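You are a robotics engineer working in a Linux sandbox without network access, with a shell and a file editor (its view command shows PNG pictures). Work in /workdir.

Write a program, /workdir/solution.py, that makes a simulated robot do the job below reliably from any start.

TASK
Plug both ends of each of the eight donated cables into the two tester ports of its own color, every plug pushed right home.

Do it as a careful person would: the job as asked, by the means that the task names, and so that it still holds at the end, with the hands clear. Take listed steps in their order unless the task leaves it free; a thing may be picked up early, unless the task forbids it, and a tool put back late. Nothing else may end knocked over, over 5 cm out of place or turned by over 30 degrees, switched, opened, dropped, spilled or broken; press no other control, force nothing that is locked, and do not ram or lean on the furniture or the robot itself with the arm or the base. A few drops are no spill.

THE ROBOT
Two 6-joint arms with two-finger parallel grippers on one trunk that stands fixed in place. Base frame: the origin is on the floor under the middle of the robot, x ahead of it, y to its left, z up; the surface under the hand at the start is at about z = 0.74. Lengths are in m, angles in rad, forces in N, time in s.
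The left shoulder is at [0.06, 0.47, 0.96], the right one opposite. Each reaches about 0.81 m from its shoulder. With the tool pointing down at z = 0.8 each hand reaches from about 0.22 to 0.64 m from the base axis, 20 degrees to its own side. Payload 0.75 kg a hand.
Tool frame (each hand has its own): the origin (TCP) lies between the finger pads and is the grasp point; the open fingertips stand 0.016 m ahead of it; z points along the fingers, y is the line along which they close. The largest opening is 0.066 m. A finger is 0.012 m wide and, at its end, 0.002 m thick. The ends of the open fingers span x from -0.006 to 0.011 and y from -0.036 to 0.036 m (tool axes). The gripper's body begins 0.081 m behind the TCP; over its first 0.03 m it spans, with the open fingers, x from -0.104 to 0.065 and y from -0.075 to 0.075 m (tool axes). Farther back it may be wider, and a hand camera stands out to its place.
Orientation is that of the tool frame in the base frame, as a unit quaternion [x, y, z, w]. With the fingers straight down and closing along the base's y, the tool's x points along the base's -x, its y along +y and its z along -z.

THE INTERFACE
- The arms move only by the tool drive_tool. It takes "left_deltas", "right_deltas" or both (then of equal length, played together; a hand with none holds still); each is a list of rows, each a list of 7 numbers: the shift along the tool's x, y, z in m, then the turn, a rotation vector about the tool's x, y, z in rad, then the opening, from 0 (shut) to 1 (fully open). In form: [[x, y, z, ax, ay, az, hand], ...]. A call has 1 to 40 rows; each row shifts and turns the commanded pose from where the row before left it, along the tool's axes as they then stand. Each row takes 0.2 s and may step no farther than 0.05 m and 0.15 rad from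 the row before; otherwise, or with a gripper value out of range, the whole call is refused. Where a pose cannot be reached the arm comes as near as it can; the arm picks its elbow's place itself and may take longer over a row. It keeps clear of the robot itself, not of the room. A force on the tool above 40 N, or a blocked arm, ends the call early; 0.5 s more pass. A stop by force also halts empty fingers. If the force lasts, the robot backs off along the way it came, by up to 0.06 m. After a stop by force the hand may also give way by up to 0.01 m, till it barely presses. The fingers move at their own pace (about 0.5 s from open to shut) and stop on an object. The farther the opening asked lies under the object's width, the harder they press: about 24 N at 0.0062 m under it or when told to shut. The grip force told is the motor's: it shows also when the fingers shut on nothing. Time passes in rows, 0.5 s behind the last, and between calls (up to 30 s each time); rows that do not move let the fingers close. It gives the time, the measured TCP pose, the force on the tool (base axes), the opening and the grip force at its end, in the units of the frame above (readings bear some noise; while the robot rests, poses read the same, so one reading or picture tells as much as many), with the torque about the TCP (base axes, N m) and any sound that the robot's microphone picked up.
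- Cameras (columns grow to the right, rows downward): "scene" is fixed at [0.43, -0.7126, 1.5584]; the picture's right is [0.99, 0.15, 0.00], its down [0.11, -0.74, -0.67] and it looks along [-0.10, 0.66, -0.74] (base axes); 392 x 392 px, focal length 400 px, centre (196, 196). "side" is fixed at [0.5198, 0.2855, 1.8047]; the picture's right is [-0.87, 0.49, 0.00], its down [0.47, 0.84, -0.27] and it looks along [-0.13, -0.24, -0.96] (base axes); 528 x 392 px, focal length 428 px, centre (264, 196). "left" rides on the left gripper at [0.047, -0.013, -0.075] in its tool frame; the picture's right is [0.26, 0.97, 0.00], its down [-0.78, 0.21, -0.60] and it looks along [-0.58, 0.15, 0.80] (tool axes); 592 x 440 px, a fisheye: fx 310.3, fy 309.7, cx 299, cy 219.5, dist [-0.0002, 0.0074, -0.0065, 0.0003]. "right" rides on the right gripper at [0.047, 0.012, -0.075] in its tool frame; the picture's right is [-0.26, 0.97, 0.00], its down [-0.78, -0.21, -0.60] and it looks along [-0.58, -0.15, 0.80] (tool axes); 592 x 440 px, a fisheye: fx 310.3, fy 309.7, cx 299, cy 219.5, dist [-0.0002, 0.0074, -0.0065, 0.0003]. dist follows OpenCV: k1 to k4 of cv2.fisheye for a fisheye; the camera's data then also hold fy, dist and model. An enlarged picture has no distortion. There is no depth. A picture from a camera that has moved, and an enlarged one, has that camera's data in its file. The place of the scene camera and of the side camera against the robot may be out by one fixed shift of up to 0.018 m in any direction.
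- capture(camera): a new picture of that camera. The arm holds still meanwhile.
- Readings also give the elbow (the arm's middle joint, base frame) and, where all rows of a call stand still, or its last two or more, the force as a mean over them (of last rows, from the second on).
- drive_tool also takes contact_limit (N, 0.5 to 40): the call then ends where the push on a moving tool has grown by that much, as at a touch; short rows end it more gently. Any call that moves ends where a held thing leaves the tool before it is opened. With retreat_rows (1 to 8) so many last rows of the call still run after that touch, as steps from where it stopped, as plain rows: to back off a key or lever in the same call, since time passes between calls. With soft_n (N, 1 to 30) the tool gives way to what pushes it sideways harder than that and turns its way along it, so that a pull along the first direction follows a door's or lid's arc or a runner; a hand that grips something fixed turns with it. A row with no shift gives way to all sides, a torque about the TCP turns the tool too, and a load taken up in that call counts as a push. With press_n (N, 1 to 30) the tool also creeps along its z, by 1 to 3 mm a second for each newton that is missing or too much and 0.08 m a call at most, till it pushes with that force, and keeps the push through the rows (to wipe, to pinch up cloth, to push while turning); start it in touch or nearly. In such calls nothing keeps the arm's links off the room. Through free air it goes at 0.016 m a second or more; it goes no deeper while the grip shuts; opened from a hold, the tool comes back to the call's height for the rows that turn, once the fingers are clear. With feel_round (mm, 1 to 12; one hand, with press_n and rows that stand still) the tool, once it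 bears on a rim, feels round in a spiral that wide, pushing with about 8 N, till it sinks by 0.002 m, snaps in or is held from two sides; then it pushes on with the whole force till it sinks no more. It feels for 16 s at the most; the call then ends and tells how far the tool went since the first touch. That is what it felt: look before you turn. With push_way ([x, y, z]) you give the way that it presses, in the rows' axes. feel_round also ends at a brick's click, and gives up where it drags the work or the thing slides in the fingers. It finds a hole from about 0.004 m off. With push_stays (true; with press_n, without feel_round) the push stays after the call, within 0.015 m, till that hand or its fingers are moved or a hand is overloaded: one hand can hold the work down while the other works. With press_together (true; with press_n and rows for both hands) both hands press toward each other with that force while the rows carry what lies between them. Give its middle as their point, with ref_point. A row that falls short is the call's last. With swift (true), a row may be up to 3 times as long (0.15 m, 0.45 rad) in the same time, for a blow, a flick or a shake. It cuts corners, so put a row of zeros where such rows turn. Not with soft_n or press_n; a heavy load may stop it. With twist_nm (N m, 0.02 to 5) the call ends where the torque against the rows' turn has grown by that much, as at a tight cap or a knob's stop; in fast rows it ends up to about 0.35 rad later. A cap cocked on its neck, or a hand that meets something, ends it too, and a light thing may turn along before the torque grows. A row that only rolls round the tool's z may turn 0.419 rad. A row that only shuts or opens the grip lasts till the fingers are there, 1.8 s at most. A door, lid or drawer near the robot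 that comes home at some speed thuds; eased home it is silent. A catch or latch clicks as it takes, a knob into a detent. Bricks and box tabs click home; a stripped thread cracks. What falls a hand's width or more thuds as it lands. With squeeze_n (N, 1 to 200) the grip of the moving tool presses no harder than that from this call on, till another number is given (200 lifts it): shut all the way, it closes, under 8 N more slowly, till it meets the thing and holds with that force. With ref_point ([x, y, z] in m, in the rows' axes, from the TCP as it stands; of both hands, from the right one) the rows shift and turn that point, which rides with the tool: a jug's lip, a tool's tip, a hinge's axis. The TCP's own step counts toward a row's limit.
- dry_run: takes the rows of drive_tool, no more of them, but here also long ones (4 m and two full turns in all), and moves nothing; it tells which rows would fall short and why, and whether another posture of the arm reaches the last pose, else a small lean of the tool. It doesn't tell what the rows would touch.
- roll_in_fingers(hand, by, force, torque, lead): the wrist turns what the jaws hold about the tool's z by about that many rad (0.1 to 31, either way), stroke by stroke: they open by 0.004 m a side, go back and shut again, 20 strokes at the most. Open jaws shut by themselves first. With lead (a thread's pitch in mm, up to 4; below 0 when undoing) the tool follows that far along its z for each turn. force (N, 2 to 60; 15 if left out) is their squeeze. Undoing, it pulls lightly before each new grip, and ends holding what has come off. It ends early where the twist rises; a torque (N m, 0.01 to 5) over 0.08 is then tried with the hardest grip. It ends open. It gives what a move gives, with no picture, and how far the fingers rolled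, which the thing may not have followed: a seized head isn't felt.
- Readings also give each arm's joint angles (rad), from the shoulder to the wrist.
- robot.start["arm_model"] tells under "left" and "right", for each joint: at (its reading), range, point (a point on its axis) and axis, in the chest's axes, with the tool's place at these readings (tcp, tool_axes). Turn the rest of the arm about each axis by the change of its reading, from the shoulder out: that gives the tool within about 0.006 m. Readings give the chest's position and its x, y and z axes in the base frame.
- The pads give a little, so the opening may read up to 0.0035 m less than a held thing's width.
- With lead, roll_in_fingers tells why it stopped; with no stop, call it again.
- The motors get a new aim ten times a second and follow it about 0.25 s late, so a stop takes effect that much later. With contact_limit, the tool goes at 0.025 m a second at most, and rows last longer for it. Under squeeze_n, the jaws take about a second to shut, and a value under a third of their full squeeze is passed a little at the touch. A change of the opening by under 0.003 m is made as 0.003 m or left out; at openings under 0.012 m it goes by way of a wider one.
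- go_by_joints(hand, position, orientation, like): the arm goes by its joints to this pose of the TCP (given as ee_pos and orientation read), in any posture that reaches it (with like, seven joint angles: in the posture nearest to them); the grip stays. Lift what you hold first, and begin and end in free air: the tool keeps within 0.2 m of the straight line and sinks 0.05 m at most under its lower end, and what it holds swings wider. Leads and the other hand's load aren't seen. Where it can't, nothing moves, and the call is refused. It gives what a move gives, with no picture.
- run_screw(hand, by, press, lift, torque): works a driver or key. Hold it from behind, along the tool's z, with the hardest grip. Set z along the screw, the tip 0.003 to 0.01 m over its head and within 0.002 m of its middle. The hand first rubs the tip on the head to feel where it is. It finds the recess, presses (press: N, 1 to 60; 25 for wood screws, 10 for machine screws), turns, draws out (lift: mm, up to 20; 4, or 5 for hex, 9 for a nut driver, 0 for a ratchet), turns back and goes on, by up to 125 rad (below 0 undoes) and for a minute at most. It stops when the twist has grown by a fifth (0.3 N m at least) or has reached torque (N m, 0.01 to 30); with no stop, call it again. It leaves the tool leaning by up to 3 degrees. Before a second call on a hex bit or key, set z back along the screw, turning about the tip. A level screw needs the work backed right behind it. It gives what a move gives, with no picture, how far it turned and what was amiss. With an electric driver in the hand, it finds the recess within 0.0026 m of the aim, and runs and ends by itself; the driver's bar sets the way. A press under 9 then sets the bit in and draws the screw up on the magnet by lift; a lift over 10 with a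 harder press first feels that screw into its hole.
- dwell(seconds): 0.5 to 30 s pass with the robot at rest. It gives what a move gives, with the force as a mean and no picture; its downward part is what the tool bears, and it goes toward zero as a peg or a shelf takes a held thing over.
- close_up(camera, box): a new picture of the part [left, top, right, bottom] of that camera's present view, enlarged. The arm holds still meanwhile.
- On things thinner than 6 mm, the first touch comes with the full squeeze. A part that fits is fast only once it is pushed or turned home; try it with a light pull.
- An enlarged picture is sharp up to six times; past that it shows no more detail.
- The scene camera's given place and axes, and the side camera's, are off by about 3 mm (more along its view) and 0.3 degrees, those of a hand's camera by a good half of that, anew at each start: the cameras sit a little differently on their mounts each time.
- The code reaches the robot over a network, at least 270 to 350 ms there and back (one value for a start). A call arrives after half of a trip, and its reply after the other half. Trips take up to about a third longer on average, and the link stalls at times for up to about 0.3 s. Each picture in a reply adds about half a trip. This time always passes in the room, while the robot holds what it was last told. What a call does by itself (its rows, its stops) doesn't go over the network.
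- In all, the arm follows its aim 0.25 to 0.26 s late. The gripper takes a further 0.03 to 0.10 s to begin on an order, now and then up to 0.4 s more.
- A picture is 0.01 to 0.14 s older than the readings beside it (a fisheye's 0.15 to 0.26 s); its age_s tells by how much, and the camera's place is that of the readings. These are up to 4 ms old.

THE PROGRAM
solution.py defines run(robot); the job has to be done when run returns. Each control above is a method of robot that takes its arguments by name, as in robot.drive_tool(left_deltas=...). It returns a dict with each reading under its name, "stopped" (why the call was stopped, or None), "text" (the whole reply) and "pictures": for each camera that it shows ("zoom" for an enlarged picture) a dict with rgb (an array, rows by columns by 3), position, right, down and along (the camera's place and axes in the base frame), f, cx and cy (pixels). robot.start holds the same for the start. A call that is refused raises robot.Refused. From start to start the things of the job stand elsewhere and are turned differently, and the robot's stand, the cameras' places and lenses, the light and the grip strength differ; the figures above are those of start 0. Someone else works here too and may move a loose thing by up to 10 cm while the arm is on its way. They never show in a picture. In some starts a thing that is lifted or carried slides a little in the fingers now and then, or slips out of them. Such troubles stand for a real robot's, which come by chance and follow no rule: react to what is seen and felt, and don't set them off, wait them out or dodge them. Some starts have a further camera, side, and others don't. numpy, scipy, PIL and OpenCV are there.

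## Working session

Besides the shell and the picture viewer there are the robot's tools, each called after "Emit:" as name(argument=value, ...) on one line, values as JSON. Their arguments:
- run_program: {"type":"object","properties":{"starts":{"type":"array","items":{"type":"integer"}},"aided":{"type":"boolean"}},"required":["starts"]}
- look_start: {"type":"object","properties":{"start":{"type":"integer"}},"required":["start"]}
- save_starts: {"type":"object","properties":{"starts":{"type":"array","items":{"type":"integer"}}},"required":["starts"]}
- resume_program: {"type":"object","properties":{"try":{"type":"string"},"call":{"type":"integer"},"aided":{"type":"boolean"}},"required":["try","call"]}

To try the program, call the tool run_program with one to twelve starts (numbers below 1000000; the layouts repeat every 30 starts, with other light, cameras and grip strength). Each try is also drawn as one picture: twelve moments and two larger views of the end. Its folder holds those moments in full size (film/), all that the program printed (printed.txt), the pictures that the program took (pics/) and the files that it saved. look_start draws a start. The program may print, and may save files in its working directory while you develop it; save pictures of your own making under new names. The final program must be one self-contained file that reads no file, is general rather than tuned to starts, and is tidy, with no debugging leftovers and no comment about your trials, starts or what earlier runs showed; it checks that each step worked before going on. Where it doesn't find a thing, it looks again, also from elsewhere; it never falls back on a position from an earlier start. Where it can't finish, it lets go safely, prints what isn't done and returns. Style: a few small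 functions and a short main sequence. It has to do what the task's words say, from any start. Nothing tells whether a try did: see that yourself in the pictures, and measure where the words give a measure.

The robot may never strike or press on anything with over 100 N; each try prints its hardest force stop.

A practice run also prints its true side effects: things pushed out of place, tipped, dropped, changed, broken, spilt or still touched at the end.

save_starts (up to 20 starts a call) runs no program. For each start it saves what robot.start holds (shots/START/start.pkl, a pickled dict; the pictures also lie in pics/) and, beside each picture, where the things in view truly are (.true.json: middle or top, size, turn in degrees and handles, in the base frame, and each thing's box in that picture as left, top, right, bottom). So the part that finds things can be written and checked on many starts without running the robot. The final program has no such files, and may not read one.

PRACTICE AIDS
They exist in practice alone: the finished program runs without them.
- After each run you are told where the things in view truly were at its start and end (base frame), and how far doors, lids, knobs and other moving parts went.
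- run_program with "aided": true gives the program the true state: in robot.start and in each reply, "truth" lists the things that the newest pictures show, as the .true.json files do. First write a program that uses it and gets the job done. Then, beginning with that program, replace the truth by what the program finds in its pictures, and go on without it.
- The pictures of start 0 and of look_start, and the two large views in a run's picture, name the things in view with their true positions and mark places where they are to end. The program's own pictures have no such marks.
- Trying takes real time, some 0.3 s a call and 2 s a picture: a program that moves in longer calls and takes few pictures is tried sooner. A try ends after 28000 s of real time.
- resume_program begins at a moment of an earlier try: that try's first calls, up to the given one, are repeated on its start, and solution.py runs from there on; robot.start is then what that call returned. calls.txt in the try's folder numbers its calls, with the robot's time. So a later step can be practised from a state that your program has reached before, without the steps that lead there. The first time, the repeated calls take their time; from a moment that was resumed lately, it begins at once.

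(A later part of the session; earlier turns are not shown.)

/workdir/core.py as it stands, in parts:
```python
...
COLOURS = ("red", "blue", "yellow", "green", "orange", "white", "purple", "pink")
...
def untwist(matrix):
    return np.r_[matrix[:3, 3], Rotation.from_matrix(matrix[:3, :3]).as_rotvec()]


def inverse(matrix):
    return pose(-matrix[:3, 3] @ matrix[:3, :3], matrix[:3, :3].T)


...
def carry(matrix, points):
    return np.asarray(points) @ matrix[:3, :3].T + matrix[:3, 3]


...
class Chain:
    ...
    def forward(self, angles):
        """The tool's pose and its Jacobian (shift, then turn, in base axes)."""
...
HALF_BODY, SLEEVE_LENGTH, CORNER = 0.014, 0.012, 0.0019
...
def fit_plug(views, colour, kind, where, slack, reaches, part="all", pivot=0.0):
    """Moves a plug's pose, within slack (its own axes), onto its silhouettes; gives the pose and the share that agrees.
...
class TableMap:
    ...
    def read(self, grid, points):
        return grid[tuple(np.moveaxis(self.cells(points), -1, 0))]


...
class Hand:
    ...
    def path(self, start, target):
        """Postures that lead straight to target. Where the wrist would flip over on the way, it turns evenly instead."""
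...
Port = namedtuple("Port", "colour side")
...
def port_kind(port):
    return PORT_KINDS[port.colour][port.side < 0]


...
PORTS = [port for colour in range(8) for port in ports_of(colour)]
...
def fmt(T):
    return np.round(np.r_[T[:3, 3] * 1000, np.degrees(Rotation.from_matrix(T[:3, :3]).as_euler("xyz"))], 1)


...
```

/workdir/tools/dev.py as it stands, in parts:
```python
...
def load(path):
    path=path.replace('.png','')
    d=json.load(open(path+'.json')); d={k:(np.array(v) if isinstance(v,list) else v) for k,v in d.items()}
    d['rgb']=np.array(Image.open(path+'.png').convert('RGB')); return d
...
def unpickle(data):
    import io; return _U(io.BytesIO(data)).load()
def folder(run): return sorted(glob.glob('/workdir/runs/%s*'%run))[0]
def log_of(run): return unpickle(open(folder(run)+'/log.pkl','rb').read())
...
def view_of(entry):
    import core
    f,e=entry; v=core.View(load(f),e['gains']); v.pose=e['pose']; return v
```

```bash
cd /workdir && cat > /tmp/t13.py <<'E'
import sys; sys.path[:0]=['/workdir','/workdir/tools']
from dev import *
from core import *
import zlib
np.set_printoptions(precision=1,suppress=True,linewidth=200)
allr=[]
for run in sorted(glob.glob('/workdir/runs/03[01]*')):
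    run=run.split('/')[-1]
    f=max(glob.glob(folder(run)+'/state_*.z'),key=lambda f:int(f.split('_')[-1][:-2]))
    b=unpickle(zlib.decompress(open(f,'rb').read()))
    ch={h.side:h.chain for h in b.hands}
    D=log_of(run)['drives']
    for p,d in zip(D,D[1:]):
        if 'soft_n' in d['options'] or d['stopped']:
            c=ch[d['side']]
            e=untwist(inverse(c.forward(d['angles'])[0])@c.forward(d['aim'])[0])
            ep=untwist(inverse(c.forward(p['angles'])[0])@c.forward(p['aim'])[0])
            if d['stopped']:
                print(run,d['call'],d['side'],'rows',d['rows'],d['stopped'][:70],'prev lag mm %.0f deg %.1f'%(1000*np.linalg.norm(ep[:3]),np.degrees(np.linalg.norm(ep[3:]))),'F',p['wrench'][:3],fmt(d['pose'])[:3], 'soft' if 'soft_n' in d['options'] else '')
            else: allr.append((1000*np.linalg.norm(e[:3]),np.degrees(np.linalg.norm(e[3:])),d['rows']))
a=np.array(allr); print(np.percentile(a,[50,90,99,99.9,100],axis=0))
print(a[a[:,0]>32])
E
python3 /tmp/t13.py
```

```text
030_start36 103 left rows 5 stopped in row 5 (left hand): the force on the tool changed by as much prev lag mm 6 deg 0.8 F [ 1.  -1.2  2.8] [-199.4  288.7   28.8] soft
030_start36 1603 right rows 3 stopped in row 1 (right hand): the force on the tool passed its limit  prev lag mm 10 deg 1.3 F [0.1 2.  3.3] [-153.6 -152.2   22.3] 
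030_start37 810 right rows 3 stopped in row 3 (right hand): the held thing left the tool; the comma prev lag mm 44 deg 4.6 F [-28.8  -4.9   3. ] [  -8.9 -206.1   72.4] soft
030_start37 859 right rows 5 stopped in row 5 (right hand): the force on the tool passed its limit  prev lag mm 6 deg 0.2 F [ 4.8  2.5 -5.3] [ -36.3 -202.8   57.9] 
030_start42 681 right rows 3 stopped in row 3 (right hand): the arm was blocked; the commanded pose prev lag mm 79 deg 6.9 F [-27.2  -7.1  -0.1] [-46.5 -22.7  56.6] soft
030_start42 682 right rows 7 stopped in row 6 (right hand): the arm was blocked; the commanded pose prev lag mm 0 deg 0.0 F [0.9 2.9 0. ] [-46.  -22.9  56.5] 
030_start42 709 right rows 4 stopped in row 4 (right hand): the arm was blocked; the commanded pose prev lag mm 74 deg 6.7 F [-26.7  -7.6   0.1] [-43.3 -22.8  56.3] soft
030_start42 710 right rows 7 stopped in row 6 (right hand): the arm was blocked; the commanded pose prev lag mm 0 deg 0.0 F [0.1 0.7 0.1] [-41.9 -22.4  55.9] 
030_start42 735 right rows 4 stopped in row 3 (right hand): the arm was blocked; the commanded pose prev lag mm 77 deg 6.3 F [-27.9  -6.7   4.6] [-41.5 -22.   57.2] soft
030_start42 736 right rows 7 stopped in row 6 (right hand): the arm was blocked; the commanded pose prev lag mm 0 deg 0.0 F [0.  1.9 2. ] [-39.9 -22.5  57.7] 
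030_start49 89 left rows 5 stopped in row 5 (left hand): the force on the tool changed by as much prev lag mm 5 deg 0.7 F [ 0.4 -0.4  3.1] [-190.8  330.1   29.4] soft
030_start52 323 left rows 3 stopped in row 3 (left hand): the arm was blocked; the commanded pose  prev lag mm 75 deg 7.0 F [-26.6   0.1  -0.7] [-39.6 157.1  56.8] soft
030_start52 587 right rows 21 stopped in row 16 (right hand): the held thing left the tool; the comm prev lag mm 6 deg 0.7 F [0.8 2.  3.1] [-173.3  -65.6   42.7] 
030_start54 118 left rows 5 stopped in row 5 (left hand): the force on the tool changed by as much prev lag mm 4 deg 0.7 F [ 0.9 -1.4  3. ] [-167.9  344.9   30.2] soft
030_start54 135 left rows 5 stopped in row 5 (left hand): the force on the tool changed by as much prev lag mm 6 deg 0.8 F [2.2 0.3 3.4] [-181.3  332.7   25.9] soft
030_start54 692 right rows 2 stopped in row 2 (right hand): the arm was blocked; the commanded pose prev lag mm 72 deg 6.1 F [-35.6  -4.8   7.2] [-45.7 -66.9  59.7] soft
030_start54 693 right rows 6 stopped in row 6 (right hand): the force on the tool passed its limit  prev lag mm 0 deg 0.0 F [-3.  -2.3  3. ] [-36.7 -67.5  60.3] 
030_start54 920 right rows 2 stopped in row 2 (right hand): the force on the tool passed its limit  prev lag mm 45 deg 5.9 F [-30.9  -3.7   4.3] [  -8.3 -201.8   72. ] soft
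030_start54 936 right rows 5 stopped in row 5 (right hand): the held thing left the tool; the comma prev lag mm 7 deg 1.0 F [ 6.7  3.2 -5.3] [ -19.4 -206.2   67.8] 
030_start56 578 left rows 4 stopped in row 4 (left hand): the arm was blocked; the commanded pose  prev lag mm 90 deg 7.9 F [-26.7   8.3   3.2] [-29.7 -16.8  64.5] soft
030_start56 605 left rows 4 stopped in row 4 (left hand): the arm was blocked; the commanded pose  prev lag mm 80 deg 7.4 F [-21.6   2.5   0.8] [-45.  -19.5  57.1] soft
030_start56 606 left rows 7 stopped in row 6 (left hand): the arm was blocked; the commanded pose  prev lag mm 0 deg 0.0 F [-1.7  3.8 -0.3] [-44.3 -20.   57.8] 
030_start56 632 left rows 4 stopped in row 4 (left hand): the arm was blocked; the commanded pose  prev lag mm 83 deg 7.4 F [-15.3  -5.9  -2.5] [-42.8 -20.4  55.8] soft
030_start56 633 left rows 7 stopped in row 6 (left hand): the arm was blocked; the commanded pose  prev lag mm 0 deg 0.0 F [-0.8  3.8  0.2] [-42.3 -20.9  56. ] 
030_start56 660 left rows 4 stopped in row 3 (left hand): the arm was blocked; the commanded pose  prev lag mm 88 deg 8.3 F [-17.9  -3.8  -4.7] [-41.8 -20.1  55.7] soft
030_start57 1178 right rows 15 stopped in row 15 (right hand): the force on the tool passed its limit prev lag mm 3 deg 0.6 F [-4.2 -4.8 -1.9] [ -39.1 -305.8   92.7] 
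030_start57 1442 right rows 25 stopped in row 11 (right hand): the force on the tool passed its limit prev lag mm 3 deg 0.3 F [-3.4 -0.7  3.4] [-121.  -267.    80.4] 
030_start57 1444 right rows 23 stopped in row 6 (right hand): the force on the tool passed its limit  prev lag mm 2 deg 0.7 F [ 6.7 -1.  -1.5] [-126.6 -274.4   97.7] 
030_start57 1497 right rows 3 stopped in row 1 (right hand): the force on the tool passed its limit  prev lag mm 8 deg 0.8 F [ 0.6 -0.3  6.5] [-141.3 -262.3   28. ] 
031_start48 969 right rows 4 stopped in row 3 (right hand): the arm was blocked; the commanded pose prev lag mm 80 deg 6.8 F [-26.9  -7.4   3.3] [-24.5 -22.6  63.8] soft
031_start53 976 right rows 7 stopped in row 6 (right hand): the arm was blocked; the commanded pose prev lag mm 8 deg 0.7 F [ 7.1 11.5 -6.7] [-48.  -22.3  51.3] 
031_start53 1003 right rows 2 stopped in row 2 (right hand): the arm was blocked; the commanded pose prev lag mm 80 deg 7.0 F [-26.9  -8.6   0.9] [-45.7 -21.9  54.9] soft
031_start53 1004 right rows 7 stopped in row 6 (right hand): the arm was blocked; the commanded pose prev lag mm 0 deg 0.0 F [ 4.2  8.5 -2.2] [-43.6 -22.4  54.3] 
031_start55 848 right rows 3 stopped in row 3 (right hand): the arm was blocked; the commanded pose prev lag mm 80 deg 6.5 F [-29.2  -6.   -0.8] [-37.7 -67.4  56.7] soft
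031_start66 37 left rows 11 stopped in row 5 (left hand): the held thing left the tool; the comman prev lag mm 2 deg 0.3 F [-4.6  5.1  1.9] [-180.9  226.8   40.6] 
031_start66 487 right rows 5 stopped in row 5 (right hand): the force on the tool passed its limit  prev lag mm 6 deg 1.1 F [ 3.1  0.9 -3.5] [ -33.2 -338.4   59.5] 
031_start74 709 right rows 23 stopped in row 23 (right hand): the force on the tool passed its limit prev lag mm 2 deg 0.6 F [ 2.4  2.2 -4.6] [-112.4  -89.1   50.2] 
031_start86 637 right rows 3 stopped in row 3 (right hand): the force on the tool passed its limit  prev lag mm 61 deg 7.7 F [-32.1  -7.6   2.7] [ -16.1 -205.8   65.9] soft
031_start86 946 left rows 4 stopped in row 3 (left hand): the arm was blocked; the commanded pose  prev lag mm 87 deg 7.6 F [-17.   -4.5  -0.9] [-42.5 -20.5  56.5] soft
031_start86 947 left rows 7 stopped in row 6 (left hand): the arm was blocked; the commanded pose  prev lag mm 0 deg 0.0 F [-1.6  2.8  0.5] [-42.4 -20.7  57. ] 
[[ 6.3  0.8  3. ]
 [35.   3.4  6. ]
 [69.2  6.1 15. ]
 [83.4  7.4 26. ]
 [89.9  9.2 31. ]]
[[32.3  3.9  3. ]
 [38.2  4.2  4. ]
 [42.3  4.7  3. ]
 ...
 [43.3  3.4  3. ]
 [45.2  3.9  3. ]
 [33.9  2.6  5. ]]
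```

```bash
cd /workdir && cat > /tmp/t14.py <<'E'
import sys; sys.path[:0]=['/workdir','/workdir/tools']
from dev import *
from core import *
import zlib
np.set_printoptions(precision=3,suppress=True,linewidth=200)
allr=[]
for run in sorted(glob.glob('/workdir/runs/03[01]*')):
    run=run.split('/')[-1]
    D=log_of(run)['drives']
    for p,d in zip(D,D[1:]):
        if 'soft_n' in d['options'] and not d['stopped']: allr.append(abs(d['aim']-d['angles']))
        if d['stopped'] and 'blocked' in d['stopped'] and 'soft_n' in d['options']:
            print(run,d['call'],d['side'],p['aim']-p['angles'],p['angles'],p['wrench'][:3])
a=np.array(allr); print(np.percentile(a,[50,90,99,99.9,100],axis=0))
E
python3 /tmp/t14.py; grep -n -B1 -A3 "askew" runs/030_start56/printed.txt | cut -c1-330 | head -40;  grep -n -A3 "askew" runs/030_start42/printed.txt | cut -c1-330 | head -24
```

```text
030_start42 681 right [-0.131 -0.004 -0.02  -0.04   0.008  0.001] [ 1.024  0.793  1.446 -1.007  0.768  1.836] [-27.2  -7.1  -0.1]
030_start42 709 right [-0.122 -0.006 -0.016 -0.04   0.004  0.012] [ 1.02   0.799  1.434 -0.999  0.772  1.822] [-26.7  -7.6   0.1]
030_start42 735 right [-0.128 -0.003 -0.01  -0.051  0.     0.005] [ 1.016  0.802  1.424 -0.995  0.77   1.826] [-27.9  -6.7   4.6]
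030_start52 323 left [-0.125 -0.022 -0.018 -0.04   0.011  0.006] [ 0.982  0.728  1.596 -1.178  0.704  1.858] [-26.6   0.1  -0.7]
030_start54 692 right [-0.126 -0.006 -0.029 -0.063 -0.034  0.002] [ 0.819  0.616  1.635 -0.524  0.678  1.224] [-35.6  -4.8   7.2]
030_start56 578 left [-0.131 -0.014 -0.016 -0.025  0.014  0.007] [ 0.9    0.878  1.304 -1.197  0.453  1.976] [-26.7   8.3   3.2]
030_start56 605 left [-0.119 -0.012 -0.015 -0.014  0.016  0.003] [ 0.927  0.873  1.347 -1.281  0.461  2.084] [-21.6   2.5   0.8]
030_start56 632 left [-0.121 -0.02  -0.01  -0.02   0.016  0.004] [ 0.923  0.881  1.335 -1.273  0.455  2.077] [-15.3  -5.9  -2.5]
030_start56 660 left [-0.128 -0.022 -0.012 -0.015  0.022  0.006] [ 0.921  0.883  1.33  -1.27   0.455  2.067] [-17.9  -3.8  -4.7]
031_start48 969 right [-0.129 -0.007 -0.001 -0.058 -0.001  0.021] [ 1.012  0.821  1.365 -1.023  0.772  1.717] [-26.9  -7.4   3.3]
031_start53 1003 right [-0.131 -0.002 -0.032 -0.032  0.009 -0.005] [ 1.071  0.8    1.447 -1.088  0.737  1.896] [-26.9  -8.6   0.9]
031_start55 848 right [-0.132 -0.015 -0.036 -0.046 -0.002 -0.01 ] [ 0.948  0.692  1.563 -0.826  0.645  1.559] [-29.2  -6.   -0.8]
031_start86 946 left [-0.127 -0.026 -0.001 -0.036  0.013  0.017] [ 0.924  0.885  1.327 -1.275  0.463  2.08 ] [-17.   -4.5  -0.9]
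[[0.009 0.004 0.008 0.009 0.006 0.006]
 [0.055 0.01  0.021 0.028 0.023 0.014]
 [0.11  0.019 0.036 0.045 0.04  0.024]
 [0.128 0.034 0.047 0.056 0.053 0.034]
 [0.132 0.043 0.063 0.063 0.082 0.048]]
180-  port -1 [0. 0. 0. 0. 0. 0.] share 0.00
181:  askew [-6.8  0.6  0.4  0.1  1.5 -2.1] [23.1 -1.  -0.7] share 0.20
182-  press width 5.3 tilt 45 [ 1.3 -1.4 -0.1  0.2 -0.  -0.2]
183-  push 22.0,-0.7,-0.4@0/9 22.1,-1.3,-0.6@2/12 22.4,-1.8,-0.5@4/13 22.4,-1.8,-0.5@6/9 22.5,-2.1,-0.3@8/12 22.5,-2.2,-0.3@10/14 22.8,-1.8,-0.1@12/14 22.9,-2.3,0.2@14/14 23.0,-1.9,-0.1@16/17 23.9,-0.8,0.2@18/19 24.0,-0.8,0.2@19/21 no STOPPED stopped in row 4 (left hand): the arm was blocked; the commanded pose is now the measur
184-  shove [25.3  0.   0.9] [-0.  2.  0.] no stopped in row 6 (left hand): the arm was blocked; the commanded pose is now the measured one
--
188-  port -1 [0. 0. 0. 0. 0. 0.] share 0.00
189:  askew [-2.3  0.5 -0.2 -0.  -1.  -1.2] [27.7 -0.4  0.6] share 0.25
190-  press width 5.3 tilt 45 [ 2.4 -2.2 -0.1  0.1  0.1  0.1]
191-  push 25.9,-2.1,-1.2@0/8 25.8,-1.8,-2.3@2/7 25.9,-1.8,-2.3@4/7 25.9,-1.8,-1.7@6/6 25.9,-1.8,-1.5@9/8 26.2,-1.4,-1.7@11/9 26.3,-1.6,-1.4@13/11 26.3,-1.6,-1.4@15/13 26.3,-1.5,-1.5@17/15 26.5,-1.8,-1.1@19/16 no STOPPED stopped in row 4 (left hand): the arm was blocked; the commanded pose is now the measured one
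192-  shove [27.3 -1.2 -0.7] [ 0. -0.  1.] no stopped in row 6 (left hand): the arm was blocked; the commanded pose is now the measured one
--
195-  port -1 [0. 0. 0. 0. 0. 0.] share 0.00
196:  askew [-1.3  0.3 -0.   0.  -0.5 -1.5] [28.7 -0.8  0.3] share 0.23
197-  press width 5.3 tilt 45 [ 2.1 -1.4 -0.1  0.2  0.2  0.2]
198-  push 27.2,-1.4,-1.2@0/10 27.3,-2.0,-1.3@2/4 27.3,-2.2,-1.2@4/5 27.3,-2.2,-1.5@6/7 27.4,-2.2,-1.2@8/7 27.5,-1.9,-1.3@10/10 27.5,-1.8,-1.5@13/12 27.6,-1.9,-1.3@15/13 27.7,-1.9,-1.3@17/15 28.0,-1.5,-0.6@19/16 28.0,-1.9,-0.5@21/18 no STOPPED stopped in row 3 (left hand): the arm was blocked; the commanded pose is now the measu
199-orange t=1115 call 662 real 1567
--
281-  port -1 [0. 0. 0. 0. 0. 0.] share 0.00
282:  askew [-4.   0.5  0.8 -0.3  4.9 -0.6] [ 5.9  0.2 -1.2] share 0.28
283-  press width 5.3 tilt 25 [ 0.2 -1.  -0.5 -0.1  0.1  0.1]
284-  push 5.8,0.8,0.0@0/14 5.9,1.2,-0.6@2/12 5.9,1.3,-0.7@4/19 6.0,1.3,-0.9@6/11 6.0,1.7,-1.0@8/15 6.1,1.8,-1.1@11/16 6.2,1.6,-1.1@13/16 6.5,1.9,-1.2@15/21 6.9,2.1,-1.3@16/19 8.5,1.7,-1.0@18/19 10.6,1.0,-0.2@18/22 SNAP
285-purple t=1478 call 881 real 2040
--
351-  port -1 [ 0.5  0.3  0.1 -0.   0.   1. ] share 0.27
352:  askew [-1.3  0.3  0.1 -0.3 -0.1 -0.8] [28.7 -0.3  0.2] share 0.24
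353-  press width 5.0 tilt 45 [ 1.6 -1.3 -0.1  0.1 -0.   0.1]
354-  push 27.5,-1.2,-0.4@0/10 27.7,-2.0,-1.2@2/4 27.7,-1.5,-1.1@4/10 27.7,-1.9,-1.3@6/8 27.9,-2.0,-0.9@8/9 27.9,-1.8,-1.0@10/13 28.1,-1.8,-0.4@12/12 28.2,-1.8,-0.4@14/14 28.2,-1.9,-0.5@16/17 28.4,-1.9,-0.5@19/17 SNAP
355-orange t=1780 call 1064 real 2474
210:  askew [-9.7  0.2  0.3 -0.9  0.4 -0.7] [20.3 -0.4 -0.1] share 0.27
211-  press width 5.0 tilt 45 [ 1.2  0.3  0.4 -0.1  0.4 -0.2]
212-  push 19.7,1.1,-1.3@0/12 19.8,0.7,-1.2@2/8 19.5,0.7,-1.0@4/8 19.6,0.5,-1.2@7/13 19.6,0.2,-1.4@9/13 19.6,0.5,-2.2@11/15 19.7,0.2,-2.3@13/17 19.9,-0.3,-2.4@15/17 20.5,-0.1,-2.3@17/19 21.0,-0.6,-2.4@18/22 22.3,-0.3,-2.2@20/20 23.2,-0.7,-1.5@20/20 23.7,-0.6,-1.3@21/28 no STOPPED stopped in row 3 (right hand): the arm was blocke
213-  shove [23.6 -0.2 -0.9] [0. 1. 0.] no stopped in row 6 (right hand): the arm was blocked; the commanded pose is now the measured one
--
217:  askew [-5.3  0.  -0.4 -0.3  0.6  0. ] [24.7  0.  -0.9] share 0.26
218-  press width 5.1 tilt 45 [ 2.2  0.9 -0.4 -0.1  0.3 -0.1]
219-  push 22.9,0.8,-2.0@0/6 22.9,0.6,-2.1@2/8 23.1,0.6,-2.1@4/9 23.1,0.6,-2.0@6/9 23.1,0.6,-2.1@8/14 23.4,0.5,-2.1@10/18 23.5,0.6,-2.1@12/15 23.6,0.3,-2.2@14/17 23.7,0.4,-2.3@16/18 24.0,0.3,-2.3@19/20 25.7,-0.6,-2.2@20/23 26.0,-0.6,-1.7@20/27 no STOPPED stopped in row 4 (right hand): the arm was blocked; the commanded pose is n
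220-  shove [27.7  0.3 -1.7] [4. 6. 1.] no stopped in row 6 (right hand): the arm was blocked; the commanded pose is now the measured one
--
224:  askew [-2.1  0.3  0.4 -0.3  0.7 -0.7] [27.9 -0.2 -0.2] share 0.26
225-  press width 5.1 tilt 45 [ 0.3 -0.2 -0.3  0.2  0.3  0.2]
226-  push 27.5,0.2,-0.0@0/16 27.6,0.1,-0.0@2/12 27.8,0.2,0.0@4/12 27.8,0.6,-0.1@6/13 27.9,0.6,-0.1@8/16 28.0,0.8,-0.4@10/17 28.2,0.7,-0.7@12/18 28.2,0.6,-0.7@14/22 28.3,0.6,-0.8@16/22 28.5,0.2,-0.9@18/24 28.5,-0.0,-1.0@20/29 no STOPPED stopped in row 3 (right hand): the arm was blocked; the commanded pose is now the measured on
227-  shove [29.7 -0.3  0.6] [1. 1. 0.] SNAP stopped in row 6 (right hand): the arm was blocked; the commanded pose is now the measured one
--
244:  askew [-9.3 -0.3 -0.4 -0.8  1.2 -0.2] [20.7 -0.4 -1.3] share 0.31
245-  press width 5.3 tilt 35 [ 1.   0.3  0.4 -0.1  0.2 -0.1]
246-  push 20.0,-0.1,-0.9@0/12 20.2,-0.1,-1.1@2/12 20.3,0.1,-1.2@4/11 20.3,0.1,-1.3@6/12 20.6,0.9,-1.4@8/11 20.7,0.4,-1.5@10/15 21.0,0.5,-1.4@12/16 21.2,0.9,-1.4@14/18 21.8,0.3,-1.5@16/21 23.2,-0.3,-1.5@17/21 23.7,-0.6,-1.5@17/27 24.1,-0.2,-1.6@19/26 25.1,-0.0,-1.1@20/27 26.5,-0.2,-1.1@21/28 28.7,0.0,-1.0@21/27 31.0,0.1,-1.2@20/
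247-orange t=1410 call 837 real 2023
```

```bash
cd /workdir && grep -h -B1 "  shove" runs/02[7-9]*/printed.txt runs/03[01]*/printed.txt | grep -v "^--" | awk '{ if ($1=="push") {n=NF; s=""; for(i=1;i<=NF;i++) if ($i ~ /@/) last=$i; print "push last", last, ($0 ~ /blocked/ ? "BLOCKED" : ($0 ~ /STOPPED/ ? "STOPPED":"")) } else print substr($0,1,110)}' | paste - - ; python3 tools/sum.py 031 x
```

```text
push last 29.6,1.3,-1.3@28/34 	  shove [29.7  0.1 -1.8] [-1. -1.  3.] no stopped in row 5 (right hand): the force on the tool passed its limi
push last 30.0,0.5,-1.5@28/34 	  shove [30.7 -0.2 -1.3] [2. 0. 2.] no stopped in row 5 (right hand): the force on the tool passed its limit a
push last 1.0,-0.8,-9.7@0/5 	  shove [ 7.4  0.8 -2.3] [-39.  -3.  -0.] no None
push last 7.7,1.6,-2.6@28/35 	  shove [11.  -0.  -0.4] [-2. -1.  2.] SNAP stopped in row 5 (right hand): the force on the tool passed its li
push last 23.7,-0.6,-1.3@21/28 BLOCKED	  shove [23.6 -0.2 -0.9] [0. 1. 0.] no stopped in row 6 (right hand): the arm was blocked; the commanded pose 
push last 26.0,-0.6,-1.7@20/27 BLOCKED	  shove [27.7  0.3 -1.7] [4. 6. 1.] no stopped in row 6 (right hand): the arm was blocked; the commanded pose 
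push last 28.5,-0.0,-1.0@20/29 BLOCKED	  shove [29.7 -0.3  0.6] [1. 1. 0.] SNAP stopped in row 6 (right hand): the arm was blocked; the commanded pos
push last 22.0,2.0,-0.1@26/36 BLOCKED	  shove [30.6  0.5  2.1] [-1. -3.  0.] SNAP stopped in row 6 (right hand): the force on the tool passed its li
push last 3.2,-2.3,-8.2@0/6 	  shove [27.6 -4.  11.2] [0. 2. 0.] no stopped in row 5 (right hand): the held thing left the tool; the comman
push last 24.0,-0.8,0.2@19/21 BLOCKED	  shove [25.3  0.   0.9] [-0.  2.  0.] no stopped in row 6 (left hand): the arm was blocked; the commanded pos
push last 26.5,-1.8,-1.1@19/16 BLOCKED	  shove [27.3 -1.2 -0.7] [ 0. -0.  1.] no stopped in row 6 (left hand): the arm was blocked; the commanded pos
push last 9.3,0.2,-0.4@28/9 	  shove [ 1.4 -0.9  9.7] [ 2.  4. -6.] no None
push last 20.4,0.8,-5.1@0/1 	  shove [21.6  0.9 -6.3] [ 7. 11.  0.] no stopped in row 6 (right hand): the arm was blocked; the commanded po
push last 23.4,-1.3,-1.8@22/28 BLOCKED	  shove [25.9  0.5 -3.5] [ 4.  7. -2.] no stopped in row 6 (right hand): the arm was blocked; the commanded po
push last 8.6,-0.2,-1.6@22/37 	  shove [12.1 -1.   0.7] [-2. -0.  2.] SNAP stopped in row 5 (right hand): the force on the tool passed its li
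push last 27.3,-1.6,-0.0@21/17 BLOCKED	  shove [27.2 -0.5  0.1] [-0.  2.  0.] no stopped in row 6 (left hand): the arm was blocked; the commanded pos
start46 real 2187 ['cpu 65'] {'clear': 5, 'moves': 8, 'insert': 16, 'snap': 16, 'spread': 2} OK
start47 real 2245 ['cpu 64'] {'clear': 4, 'moves': 5, 'insert': 16, 'snap': 16, 'press': 3, 'spread': 1} OK
start48 real 2657 ['cpu 75'] {'clear': 6, 'moves': 10, 'wait': 1, 'insert': 16, 'snap': 16, 'press': 3} OK
start50 real 2144 ['cpu 60'] {'clear': 6, 'moves': 6, 'insert': 16, 'snap': 16, 'press': 1} OK
start53 real 2469 ['cpu 73'] {'clear': 5, 'moves': 8, 'insert': 17, 'snap': 16, 'spread': 1, 'press': 5} OK
start55 real 2194 ['cpu 65'] {'clear': 6, 'moves': 8, 'insert': 16, 'snap': 15, 'spread': 1, 'press': 1} OK
start66 real 2995 ['cpu 99'] {'clear': 7, 'moves': 13, 'insert': 18, 'snap': 15, 'spread': 1, 'press': 3} NOT DONE white-l
start74 real 2679 ['cpu 87'] {'clear': 7, 'moves': 13, 'insert': 20, 'snap': 16, 'wait': 1, 'spread': 4} OK
start81 real 2064 ['cpu 55'] {'clear': 4, 'moves': 5, 'insert': 16, 'snap': 16, 'spread': 1, 'press': 1} OK
start84 real 2156 ['cpu 70'] {'clear': 8, 'moves': 10, 'insert': 16, 'snap': 16, 'spread': 3, 'wait': 1} OK
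start86 real 2300 ['cpu 69'] {'clear': 4, 'moves': 6, 'insert': 18, 'snap': 14, 'spread': 1, 'press': 2, 'wait': 1} OK
start87 real 2317 ['cpu 73'] {'clear': 8, 'moves': 10, 'insert': 16, 'snap': 16, 'wait': 1, 'spread': 1, 'press': 1} OK
Counter({'the plug is out of reach': 6, 'the arm fell short': 4, 'the plug has swung in the fing': 3, "the plug doesn't show in the f": 3, 'stopped in row 5 (left hand): ': 1, "the fingers don't hold the plu": 1, 'the fingers missed the plug': 1, 'mirage': 1})
```

```bash
cd /workdir && cat > /tmp/t15.py <<'E'
import sys; sys.path[:0]=['/workdir','/workdir/tools']
from dev import *
from core import *
np.set_printoptions(precision=1,suppress=True,linewidth=200)
R=pickle.load(open('/tmp/ports_all.pkl','rb'))
def short(w): return 1000*(carry(w,[HALF_BODY,0,0])[0])
seq={}
for r in R:
    v=view_of((r['f'],r['e'])); port=Port(*r['port'])
    out=[short(r['w'])]
    for d in (0.01,0.03,0.05):
        w,s=fit_plug([v],port.colour,port_kind(port),r['w'],[0.003,0.0002,0.0002,0.001,d,0.05],(0.0015,0.001),'ends',HALF_BODY)
        out.append(short(w))
    seq.setdefault((r['run'],port),[]).append((r['n'],out))
for port in PORTS:
    L=np.array([s[-1][1] for k,s in seq.items() if k[1]==port])
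    print(COLOURS[port.colour],port.side,*[np.percentile(L[:,i],[0,10,50,90,100]) for i in range(4)])
for k,s in seq.items():
    if min(o[2] for n,o in s)<-0.9: print(k[0],COLOURS[k[1].colour],k[1].side,*[(n,np.array(o)) for n,o in s])
E
python3 /tmp/t15.py | sed 's/array//g'
```

```text
red 1 [-0.9 -0.7  0.   0.5  0.6] [-0.7 -0.4  0.1  0.6  0.6] [-0.6 -0.2  0.2  0.6  0.6] [-0.6 -0.2  0.2  0.6  0.7]
red -1 [-1.9 -1.2 -0.2  0.3  0.4] [-1.5 -0.5  0.2  0.6  0.7] [-1.3 -0.2  0.4  0.7  0.8] [-1.2 -0.2  0.4  0.8  0.9]
blue 1 [-0.7 -0.7  0.1  0.5  0.9] [-0.6 -0.5  0.2  0.6  0.9] [-0.6 -0.4  0.3  0.7  0.9] [-0.6 -0.4  0.3  0.7  0.9]
blue -1 [-0.9 -0.7 -0.   0.4  0.5] [-0.7 -0.5  0.2  0.5  0.6] [-0.5 -0.3  0.3  0.7  0.7] [-0.5 -0.2  0.4  0.7  0.8]
yellow 1 [-1.1 -0.9 -0.2  0.2  0.5] [-0.9 -0.7  0.   0.5  0.7] [-0.7 -0.5  0.2  0.6  0.9] [-0.6 -0.5  0.3  0.7  1. ]
yellow -1 [-1.1 -0.9 -0.2  0.   0.2] [-1.  -0.7  0.   0.3  0.4] [-0.8 -0.5  0.2  0.5  0.6] [-0.7 -0.5  0.3  0.6  0.7]
green 1 [-1.1 -0.8 -0.1  0.3  0.5] [-0.6 -0.6  0.2  0.5  0.7] [-0.5 -0.3  0.4  0.7  0.8] [-0.5 -0.3  0.5  0.7  0.9]
green -1 [-1.3 -0.8  0.   0.5  0.6] [-0.8 -0.6  0.3  0.6  0.7] [-0.8 -0.4  0.3  0.7  0.9] [-0.8 -0.4  0.4  0.7  0.9]
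orange 1 [-1.1 -1.1 -0.2  0.4  0.6] [-1.1 -0.9 -0.1  0.5  0.7] [-1.  -0.8 -0.1  0.7  0.8] [-1.8 -0.9 -0.   0.7  0.9]
orange -1 [-0.9 -0.6  0.2  0.4  0.7] [-0.8 -0.4  0.3  0.6  0.7] [-0.5 -0.2  0.5  0.8  0.9] [-0.4 -0.1  0.5  0.8  0.9]
white 1 [-1.9 -1.6 -0.6  0.1  0.2] [-1.4 -1.  -0.   0.4  0.5] [-1.3 -0.8  0.2  0.5  0.6] [-1.3 -0.8  0.3  0.6  0.7]
white -1 [-3.4 -1.6 -0.2  0.2  0.5] [-2.1 -1.   0.2  0.5  0.5] [-1.8 -0.6  0.4  0.6  0.7] [-1.6 -0.6  0.4  0.6  0.7]
purple 1 [-1.8 -1.1 -0.4  0.5  0.8] [-1.2 -0.7 -0.   0.6  1. ] [-0.8 -0.4  0.2  0.8  1.2] [-0.7 -0.4  0.3  0.9  1.2]
purple -1 [-0.8 -0.7 -0.4  0.5  0.7] [-0.4 -0.2  0.1  0.7  0.8] [-0.3  0.1  0.4  0.9  0.9] [-0.3  0.2  0.5  0.9  1. ]
pink 1 [-1.5 -0.5  0.   0.6  0.9] [-1.  -0.3  0.1  0.7  0.9] [-0.7 -0.2  0.2  0.7  0.8] [-0.6 -0.2  0.2  0.7  0.8]
pink -1 [-1.8 -1.7 -0.6  0.5  1.2] [-1.3 -1.1 -0.1  0.6  1.1] [-1.  -0.8  0.2  0.9  1.1] [-0.9 -0.6  0.3  0.9  1.1]
031_start47 yellow 1 (256, ([-4.9, -4.7, -4.6, -4.5])) (331, ([0.2, 0.4, 0.5, 0.6])) (935, ([-0.1,  0.1,  0.3,  0.3]))
031_start47 purple -1 (477, ([-4.6, -4.4, -4.2, -4.1])) (539, ([-0.3,  0.2,  0.5,  0.6])) (942, ([-0.7, -0.2,  0.1,  0.2]))
031_start47 orange -1 (839, ([-9.8, -9.7, -9.5, -9.4])) (925, ([0.7, 0.8, 1.1, 1.1])) (953, ([0.2, 0.3, 0.4, 0.5]))
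031_start48 yellow 1 (393, ([-4.4, -4.2, -4.1, -4.1])) (470, ([-0.9, -0.7, -0.6, -0.6])) (1020, ([-0.5, -0.4, -0.3, -0.3]))
031_start48 yellow -1 (470, ([-1.6, -1.3, -1.1, -1.1])) (1020, ([-1.1, -0.8, -0.7, -0.6]))
031_start48 orange 1 (974, ([-2.2, -2.1, -1.9, -1.8])) (987, ([-2.3, -2. , -1.7, -1.4])) (1010, ([-0.6, -0.3, -0.2, -0.1])) (1038, ([-1.1, -0.9, -0.7, -0.7]))
031_start50 orange 1 (869, ([-3.9, -4. , -3.9, -3.9])) (897, ([-0.1, -0.1,  0.1,  0.2])) (925, ([-0.3, -0.2, -0.1, -0. ]))
031_start53 yellow 1 (264, ([-6.2, -5.7, -5.5, -5.4])) (335, ([0.3, 0.5, 0.6, 0.6])) (1045, ([0.5, 0.7, 0.9, 1. ]))
031_start53 pink -1 (414, ([-1.3, -1.3, -1.1, -1.1])) (526, ([0. , 0.5, 0.8, 1. ])) (1049, ([-0.3,  0.2,  0.5,  0.6]))
031_start53 orange 1 (964, ([-9.8, -9.8, -9.6, -9.6])) (981, ([-9.2, -9.2, -9. , -9. ])) (1009, ([-3., -3., -3., -3.])) (1035, ([-0.3, -0.4, -0.4, -0.4])) (1063, ([-0.3, -0.4, -0.4, -0.4]))
031_start55 orange -1 (821, ([-9.6, -9.4, -9.2, -9.1])) (906, ([-0.1,  0. ,  0.2,  0.2])) (934, ([-0.3, -0.2, -0.1, -0.1]))
031_start66 pink -1 (463, ([-3.2, -3.3, -3.2, -3.2])) (530, ([-0.7, -0.2,  0.1,  0.2])) (1083, ([-0.6, -0.2,  0.3,  0.4])) (1171, ([-0.7, -0.2,  0.3,  0.4]))
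031_start66 purple 1 (589, ([-3.1, -3.3, -3.3, -3.4])) (658, ([0.5, 0.9, 1.2, 1.3])) (681, ([-0.1,  0.2,  0.4,  0.5])) (1086, ([-0.1,  0.3,  0.5,  0.6])) (1174, ([0.1, 0.4, 0.7, 0.8]))
031_start66 purple -1 (658, ([-5.2, -4.7, -4.4, -4.2])) (681, ([-0.6, -0.3, -0. ,  0.1])) (1086, ([-0.7, -0.4, -0.1,  0. ])) (1174, ([-0.5, -0.2,  0.2,  0.2]))
031_start66 white -1 (895, ([-0.6, -0.2,  0. ,  0.1])) (937, ([-0.9, -0.4, -0.1, -0.1])) (1092, ([-0.7, -0.2,  0.1,  0.1])) (1113, ([-0.9, -0.4, -0.2, -0.1])) (1134, ([-3.5, -2.2, -1.9, -1.8])) (1144, ([-3.6, -2.4, -2. , -1.9])) (1180, ([-3.4, -2.2, -1.9, -1.7])) (1190, ([-3.6, -2.4, -2. , -1.9])) (1200, ([-3.5, -2.2, -1.9, -1.8])) (1213, ([-3.4, -2.1, -1.8, -1.6]))
031_start66 white 1 (937, ([-1.9, -1.3, -1. , -0.9]))
031_start74 pink -1 (463, ([-1. , -0.8, -0.6, -0.5])) (930, ([-1.3, -0.9, -0.7, -0.5])) (1071, ([-1.5, -1.2, -0.9, -0.9]))
031_start81 orange -1 (748, ([-10. ,  -9.9,  -9.7,  -9.6])) (826, ([-0.9, -0.8, -0.5, -0.4])) (854, ([-0.9, -0.8, -0.5, -0.4]))
031_start84 orange 1 (901, ([-1.1, -1.1, -1. , -0.9])) (927, ([-1.1, -1.1, -0.9, -0.9]))
031_start86 pink -1 (394, ([-2.1, -1.8, -1.5, -1.4])) (450, ([-1.2, -0.5, -0.2, -0. ])) (967, ([-1.3, -0.7, -0.3, -0.1]))
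031_start86 orange 1 (925, ([-2.5, -2.4, -2.3, -2.2])) (953, ([-1.1, -1.1, -1. , -0.9])) (981, ([-1. , -1.1, -1. , -0.9]))
031_start87 pink -1 (441, ([-2.9, -3. , -3. , -3. ])) (510, ([-0.4,  0.1,  0.4,  0.5])) (941, ([-0.5, -0. ,  0.4,  0.5]))
030_start35 yellow 1 (303, ([-5. , -4.6, -4.3, -4.3])) (374, ([0.1, 0.2, 0.4, 0.4])) (1068, ([0.3, 0.5, 0.6, 0.7]))
030_start35 white -1 (834, ([-2.5, -1.8, -1.5, -1.5])) (1078, ([-2. , -1.4, -1. , -1. ]))
030_start35 pink -1 (1037, ([-1.7, -1.6, -1.6, -1.5])) (1058, ([-0.3,  0. ,  0.3,  0.4])) (1084, ([-0.4, -0. ,  0.3,  0.4]))
030_start37 red -1 (129, ([-1.5, -1.3, -1.1, -1.1])) (1009, ([-1.9, -1.5, -1.3, -1.2]))
030_start37 purple 1 (815, ([-12.8, -10.9, -10.5,  -9.9])) (833, ([-5.4, -4.6, -4.3, -4.1])) (904, ([-0.8, -0.1,  0.3,  0.4])) (1028, ([-0.5,  0. ,  0.4,  0.5]))
030_start37 pink -1 (1005, ([-1.8, -1.4, -1.1, -1. ])) (1031, ([-1.7, -1.3, -1. , -0.9]))
030_start42 orange 1 (658, ([-9.5, -9.5, -9.4, -9.3])) (687, ([-5.9, -5.9, -5.7, -5.7])) (715, ([-2. , -2.1, -2. , -2. ])) (810, ([0. , 0. , 0.1, 0.1])) (840, ([0.1, 0.1, 0.2, 0.3])) (1222, ([0.2, 0.2, 0.3, 0.3]))
030_start42 orange -1 (810, ([-9.9, -9.8, -9.7, -9.6])) (840, ([0.4, 0.5, 0.6, 0.7])) (1222, ([0.4, 0.5, 0.7, 0.8]))
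030_start44 yellow 1 (357, ([-2.7, -2.5, -2.4, -2.3])) (422, ([-0.5, -0.2, -0. ,  0.1])) (1008, ([-0.8, -0.7, -0.6, -0.5])) (1096, ([-0.9, -0.7, -0.5, -0.5]))
030_start49 yellow 1 (301, ([-2.5, -2.5, -2.4, -2.4])) (366, ([-0.7, -0.4, -0.2, -0.1])) (966, ([-0.6, -0.3, -0.1, -0. ]))
030_start52 purple 1 (949, ([-2.1, -2.3, -2.4, -2.4])) (1013, ([-1.3, -1.1, -0.8, -0.8])) (1153, ([-1.3, -1. , -0.8, -0.7]))
030_start54 orange -1 (670, ([-8.6, -8.5, -8.3, -8.3])) (698, ([0.3, 0.3, 0.5, 0.5])) (1218, ([0.2, 0.3, 0.4, 0.5])) (1309, ([0.3, 0.4, 0.6, 0.7]))
030_start54 purple 1 (925, ([-3.3, -4.6, -4.2, -3.6])) (1025, ([0.5, 0.6, 0.7, 0.8])) (1224, ([0.4, 0.5, 0.6, 0.7])) (1315, ([0.3, 0.4, 0.6, 0.7]))
030_start56 orange 1 (584, ([-6.6, -6.7, -6.5, -6.5])) (612, ([-3.1, -3.1, -2.9, -2.8])) (639, ([-1.8, -1.8, -1.6, -1.6])) (666, ([-1.4, -1.4, -1.2, -1.1])) (724, ([-1.8, -1.7, -1.5, -1.5])) (1042, ([-1.6, -1.6, -1.4, -1.4])) (1068, ([-0.6, -0.5, -0.3, -0.3])) (1128, ([-0.8, -0.7, -0.5, -0.4]))
030_start56 purple 1 (858, ([-2.8, -2.9, -2.9, -2.9])) (924, ([-0.7, -0.2,  0.1,  0.2])) (1108, ([-0.5, -0.2,  0.1,  0.2])) (1168, ([-0.3,  0.1,  0.4,  0.5]))
030_start56 pink -1 (1025, ([-2.3, -1.7, -1.3, -1.2])) (1111, ([-1.7, -1.1, -0.7, -0.5])) (1171, ([-1.8, -1.2, -0.8, -0.6]))
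030_start57 yellow -1 (413, ([-1.4, -1.3, -1.1, -1.1])) (1188, ([-1. , -0.8, -0.6, -0.5])) (1565, ([-1. , -0.8, -0.6, -0.6]))
030_start57 green -1 (532, ([-1. , -1.1, -1.1, -1.1])) (1192, ([-1.3, -1.3, -1.3, -1.3])) (1569, ([-0.8, -0.8, -0.8, -0.8]))
030_start57 orange -1 (673, ([-3.7, -3.8, -3.7, -3.7])) (697, ([0.2, 0.3, 0.4, 0.5])) (1195, ([0.2, 0.3, 0.4, 0.5])) (1572, ([0.3, 0.3, 0.5, 0.5]))
030_start57 white 1 (843, ([0.5, 0.6, 0.7, 0.7])) (860, ([0.5, 0.7, 0.8, 0.8])) (877, ([0.4, 0.5, 0.6, 0.6])) (1198, ([-1.2, -1. , -0.9, -0.8])) (1272, ([-1.8, -1.2, -0.9, -0.9])) (1289, ([-1.9, -1.4, -1.2, -1.1])) (1330, ([-2.1, -1.4, -1.1, -1. ])) (1575, ([-1.6, -1.4, -1.3, -1.3]))
```

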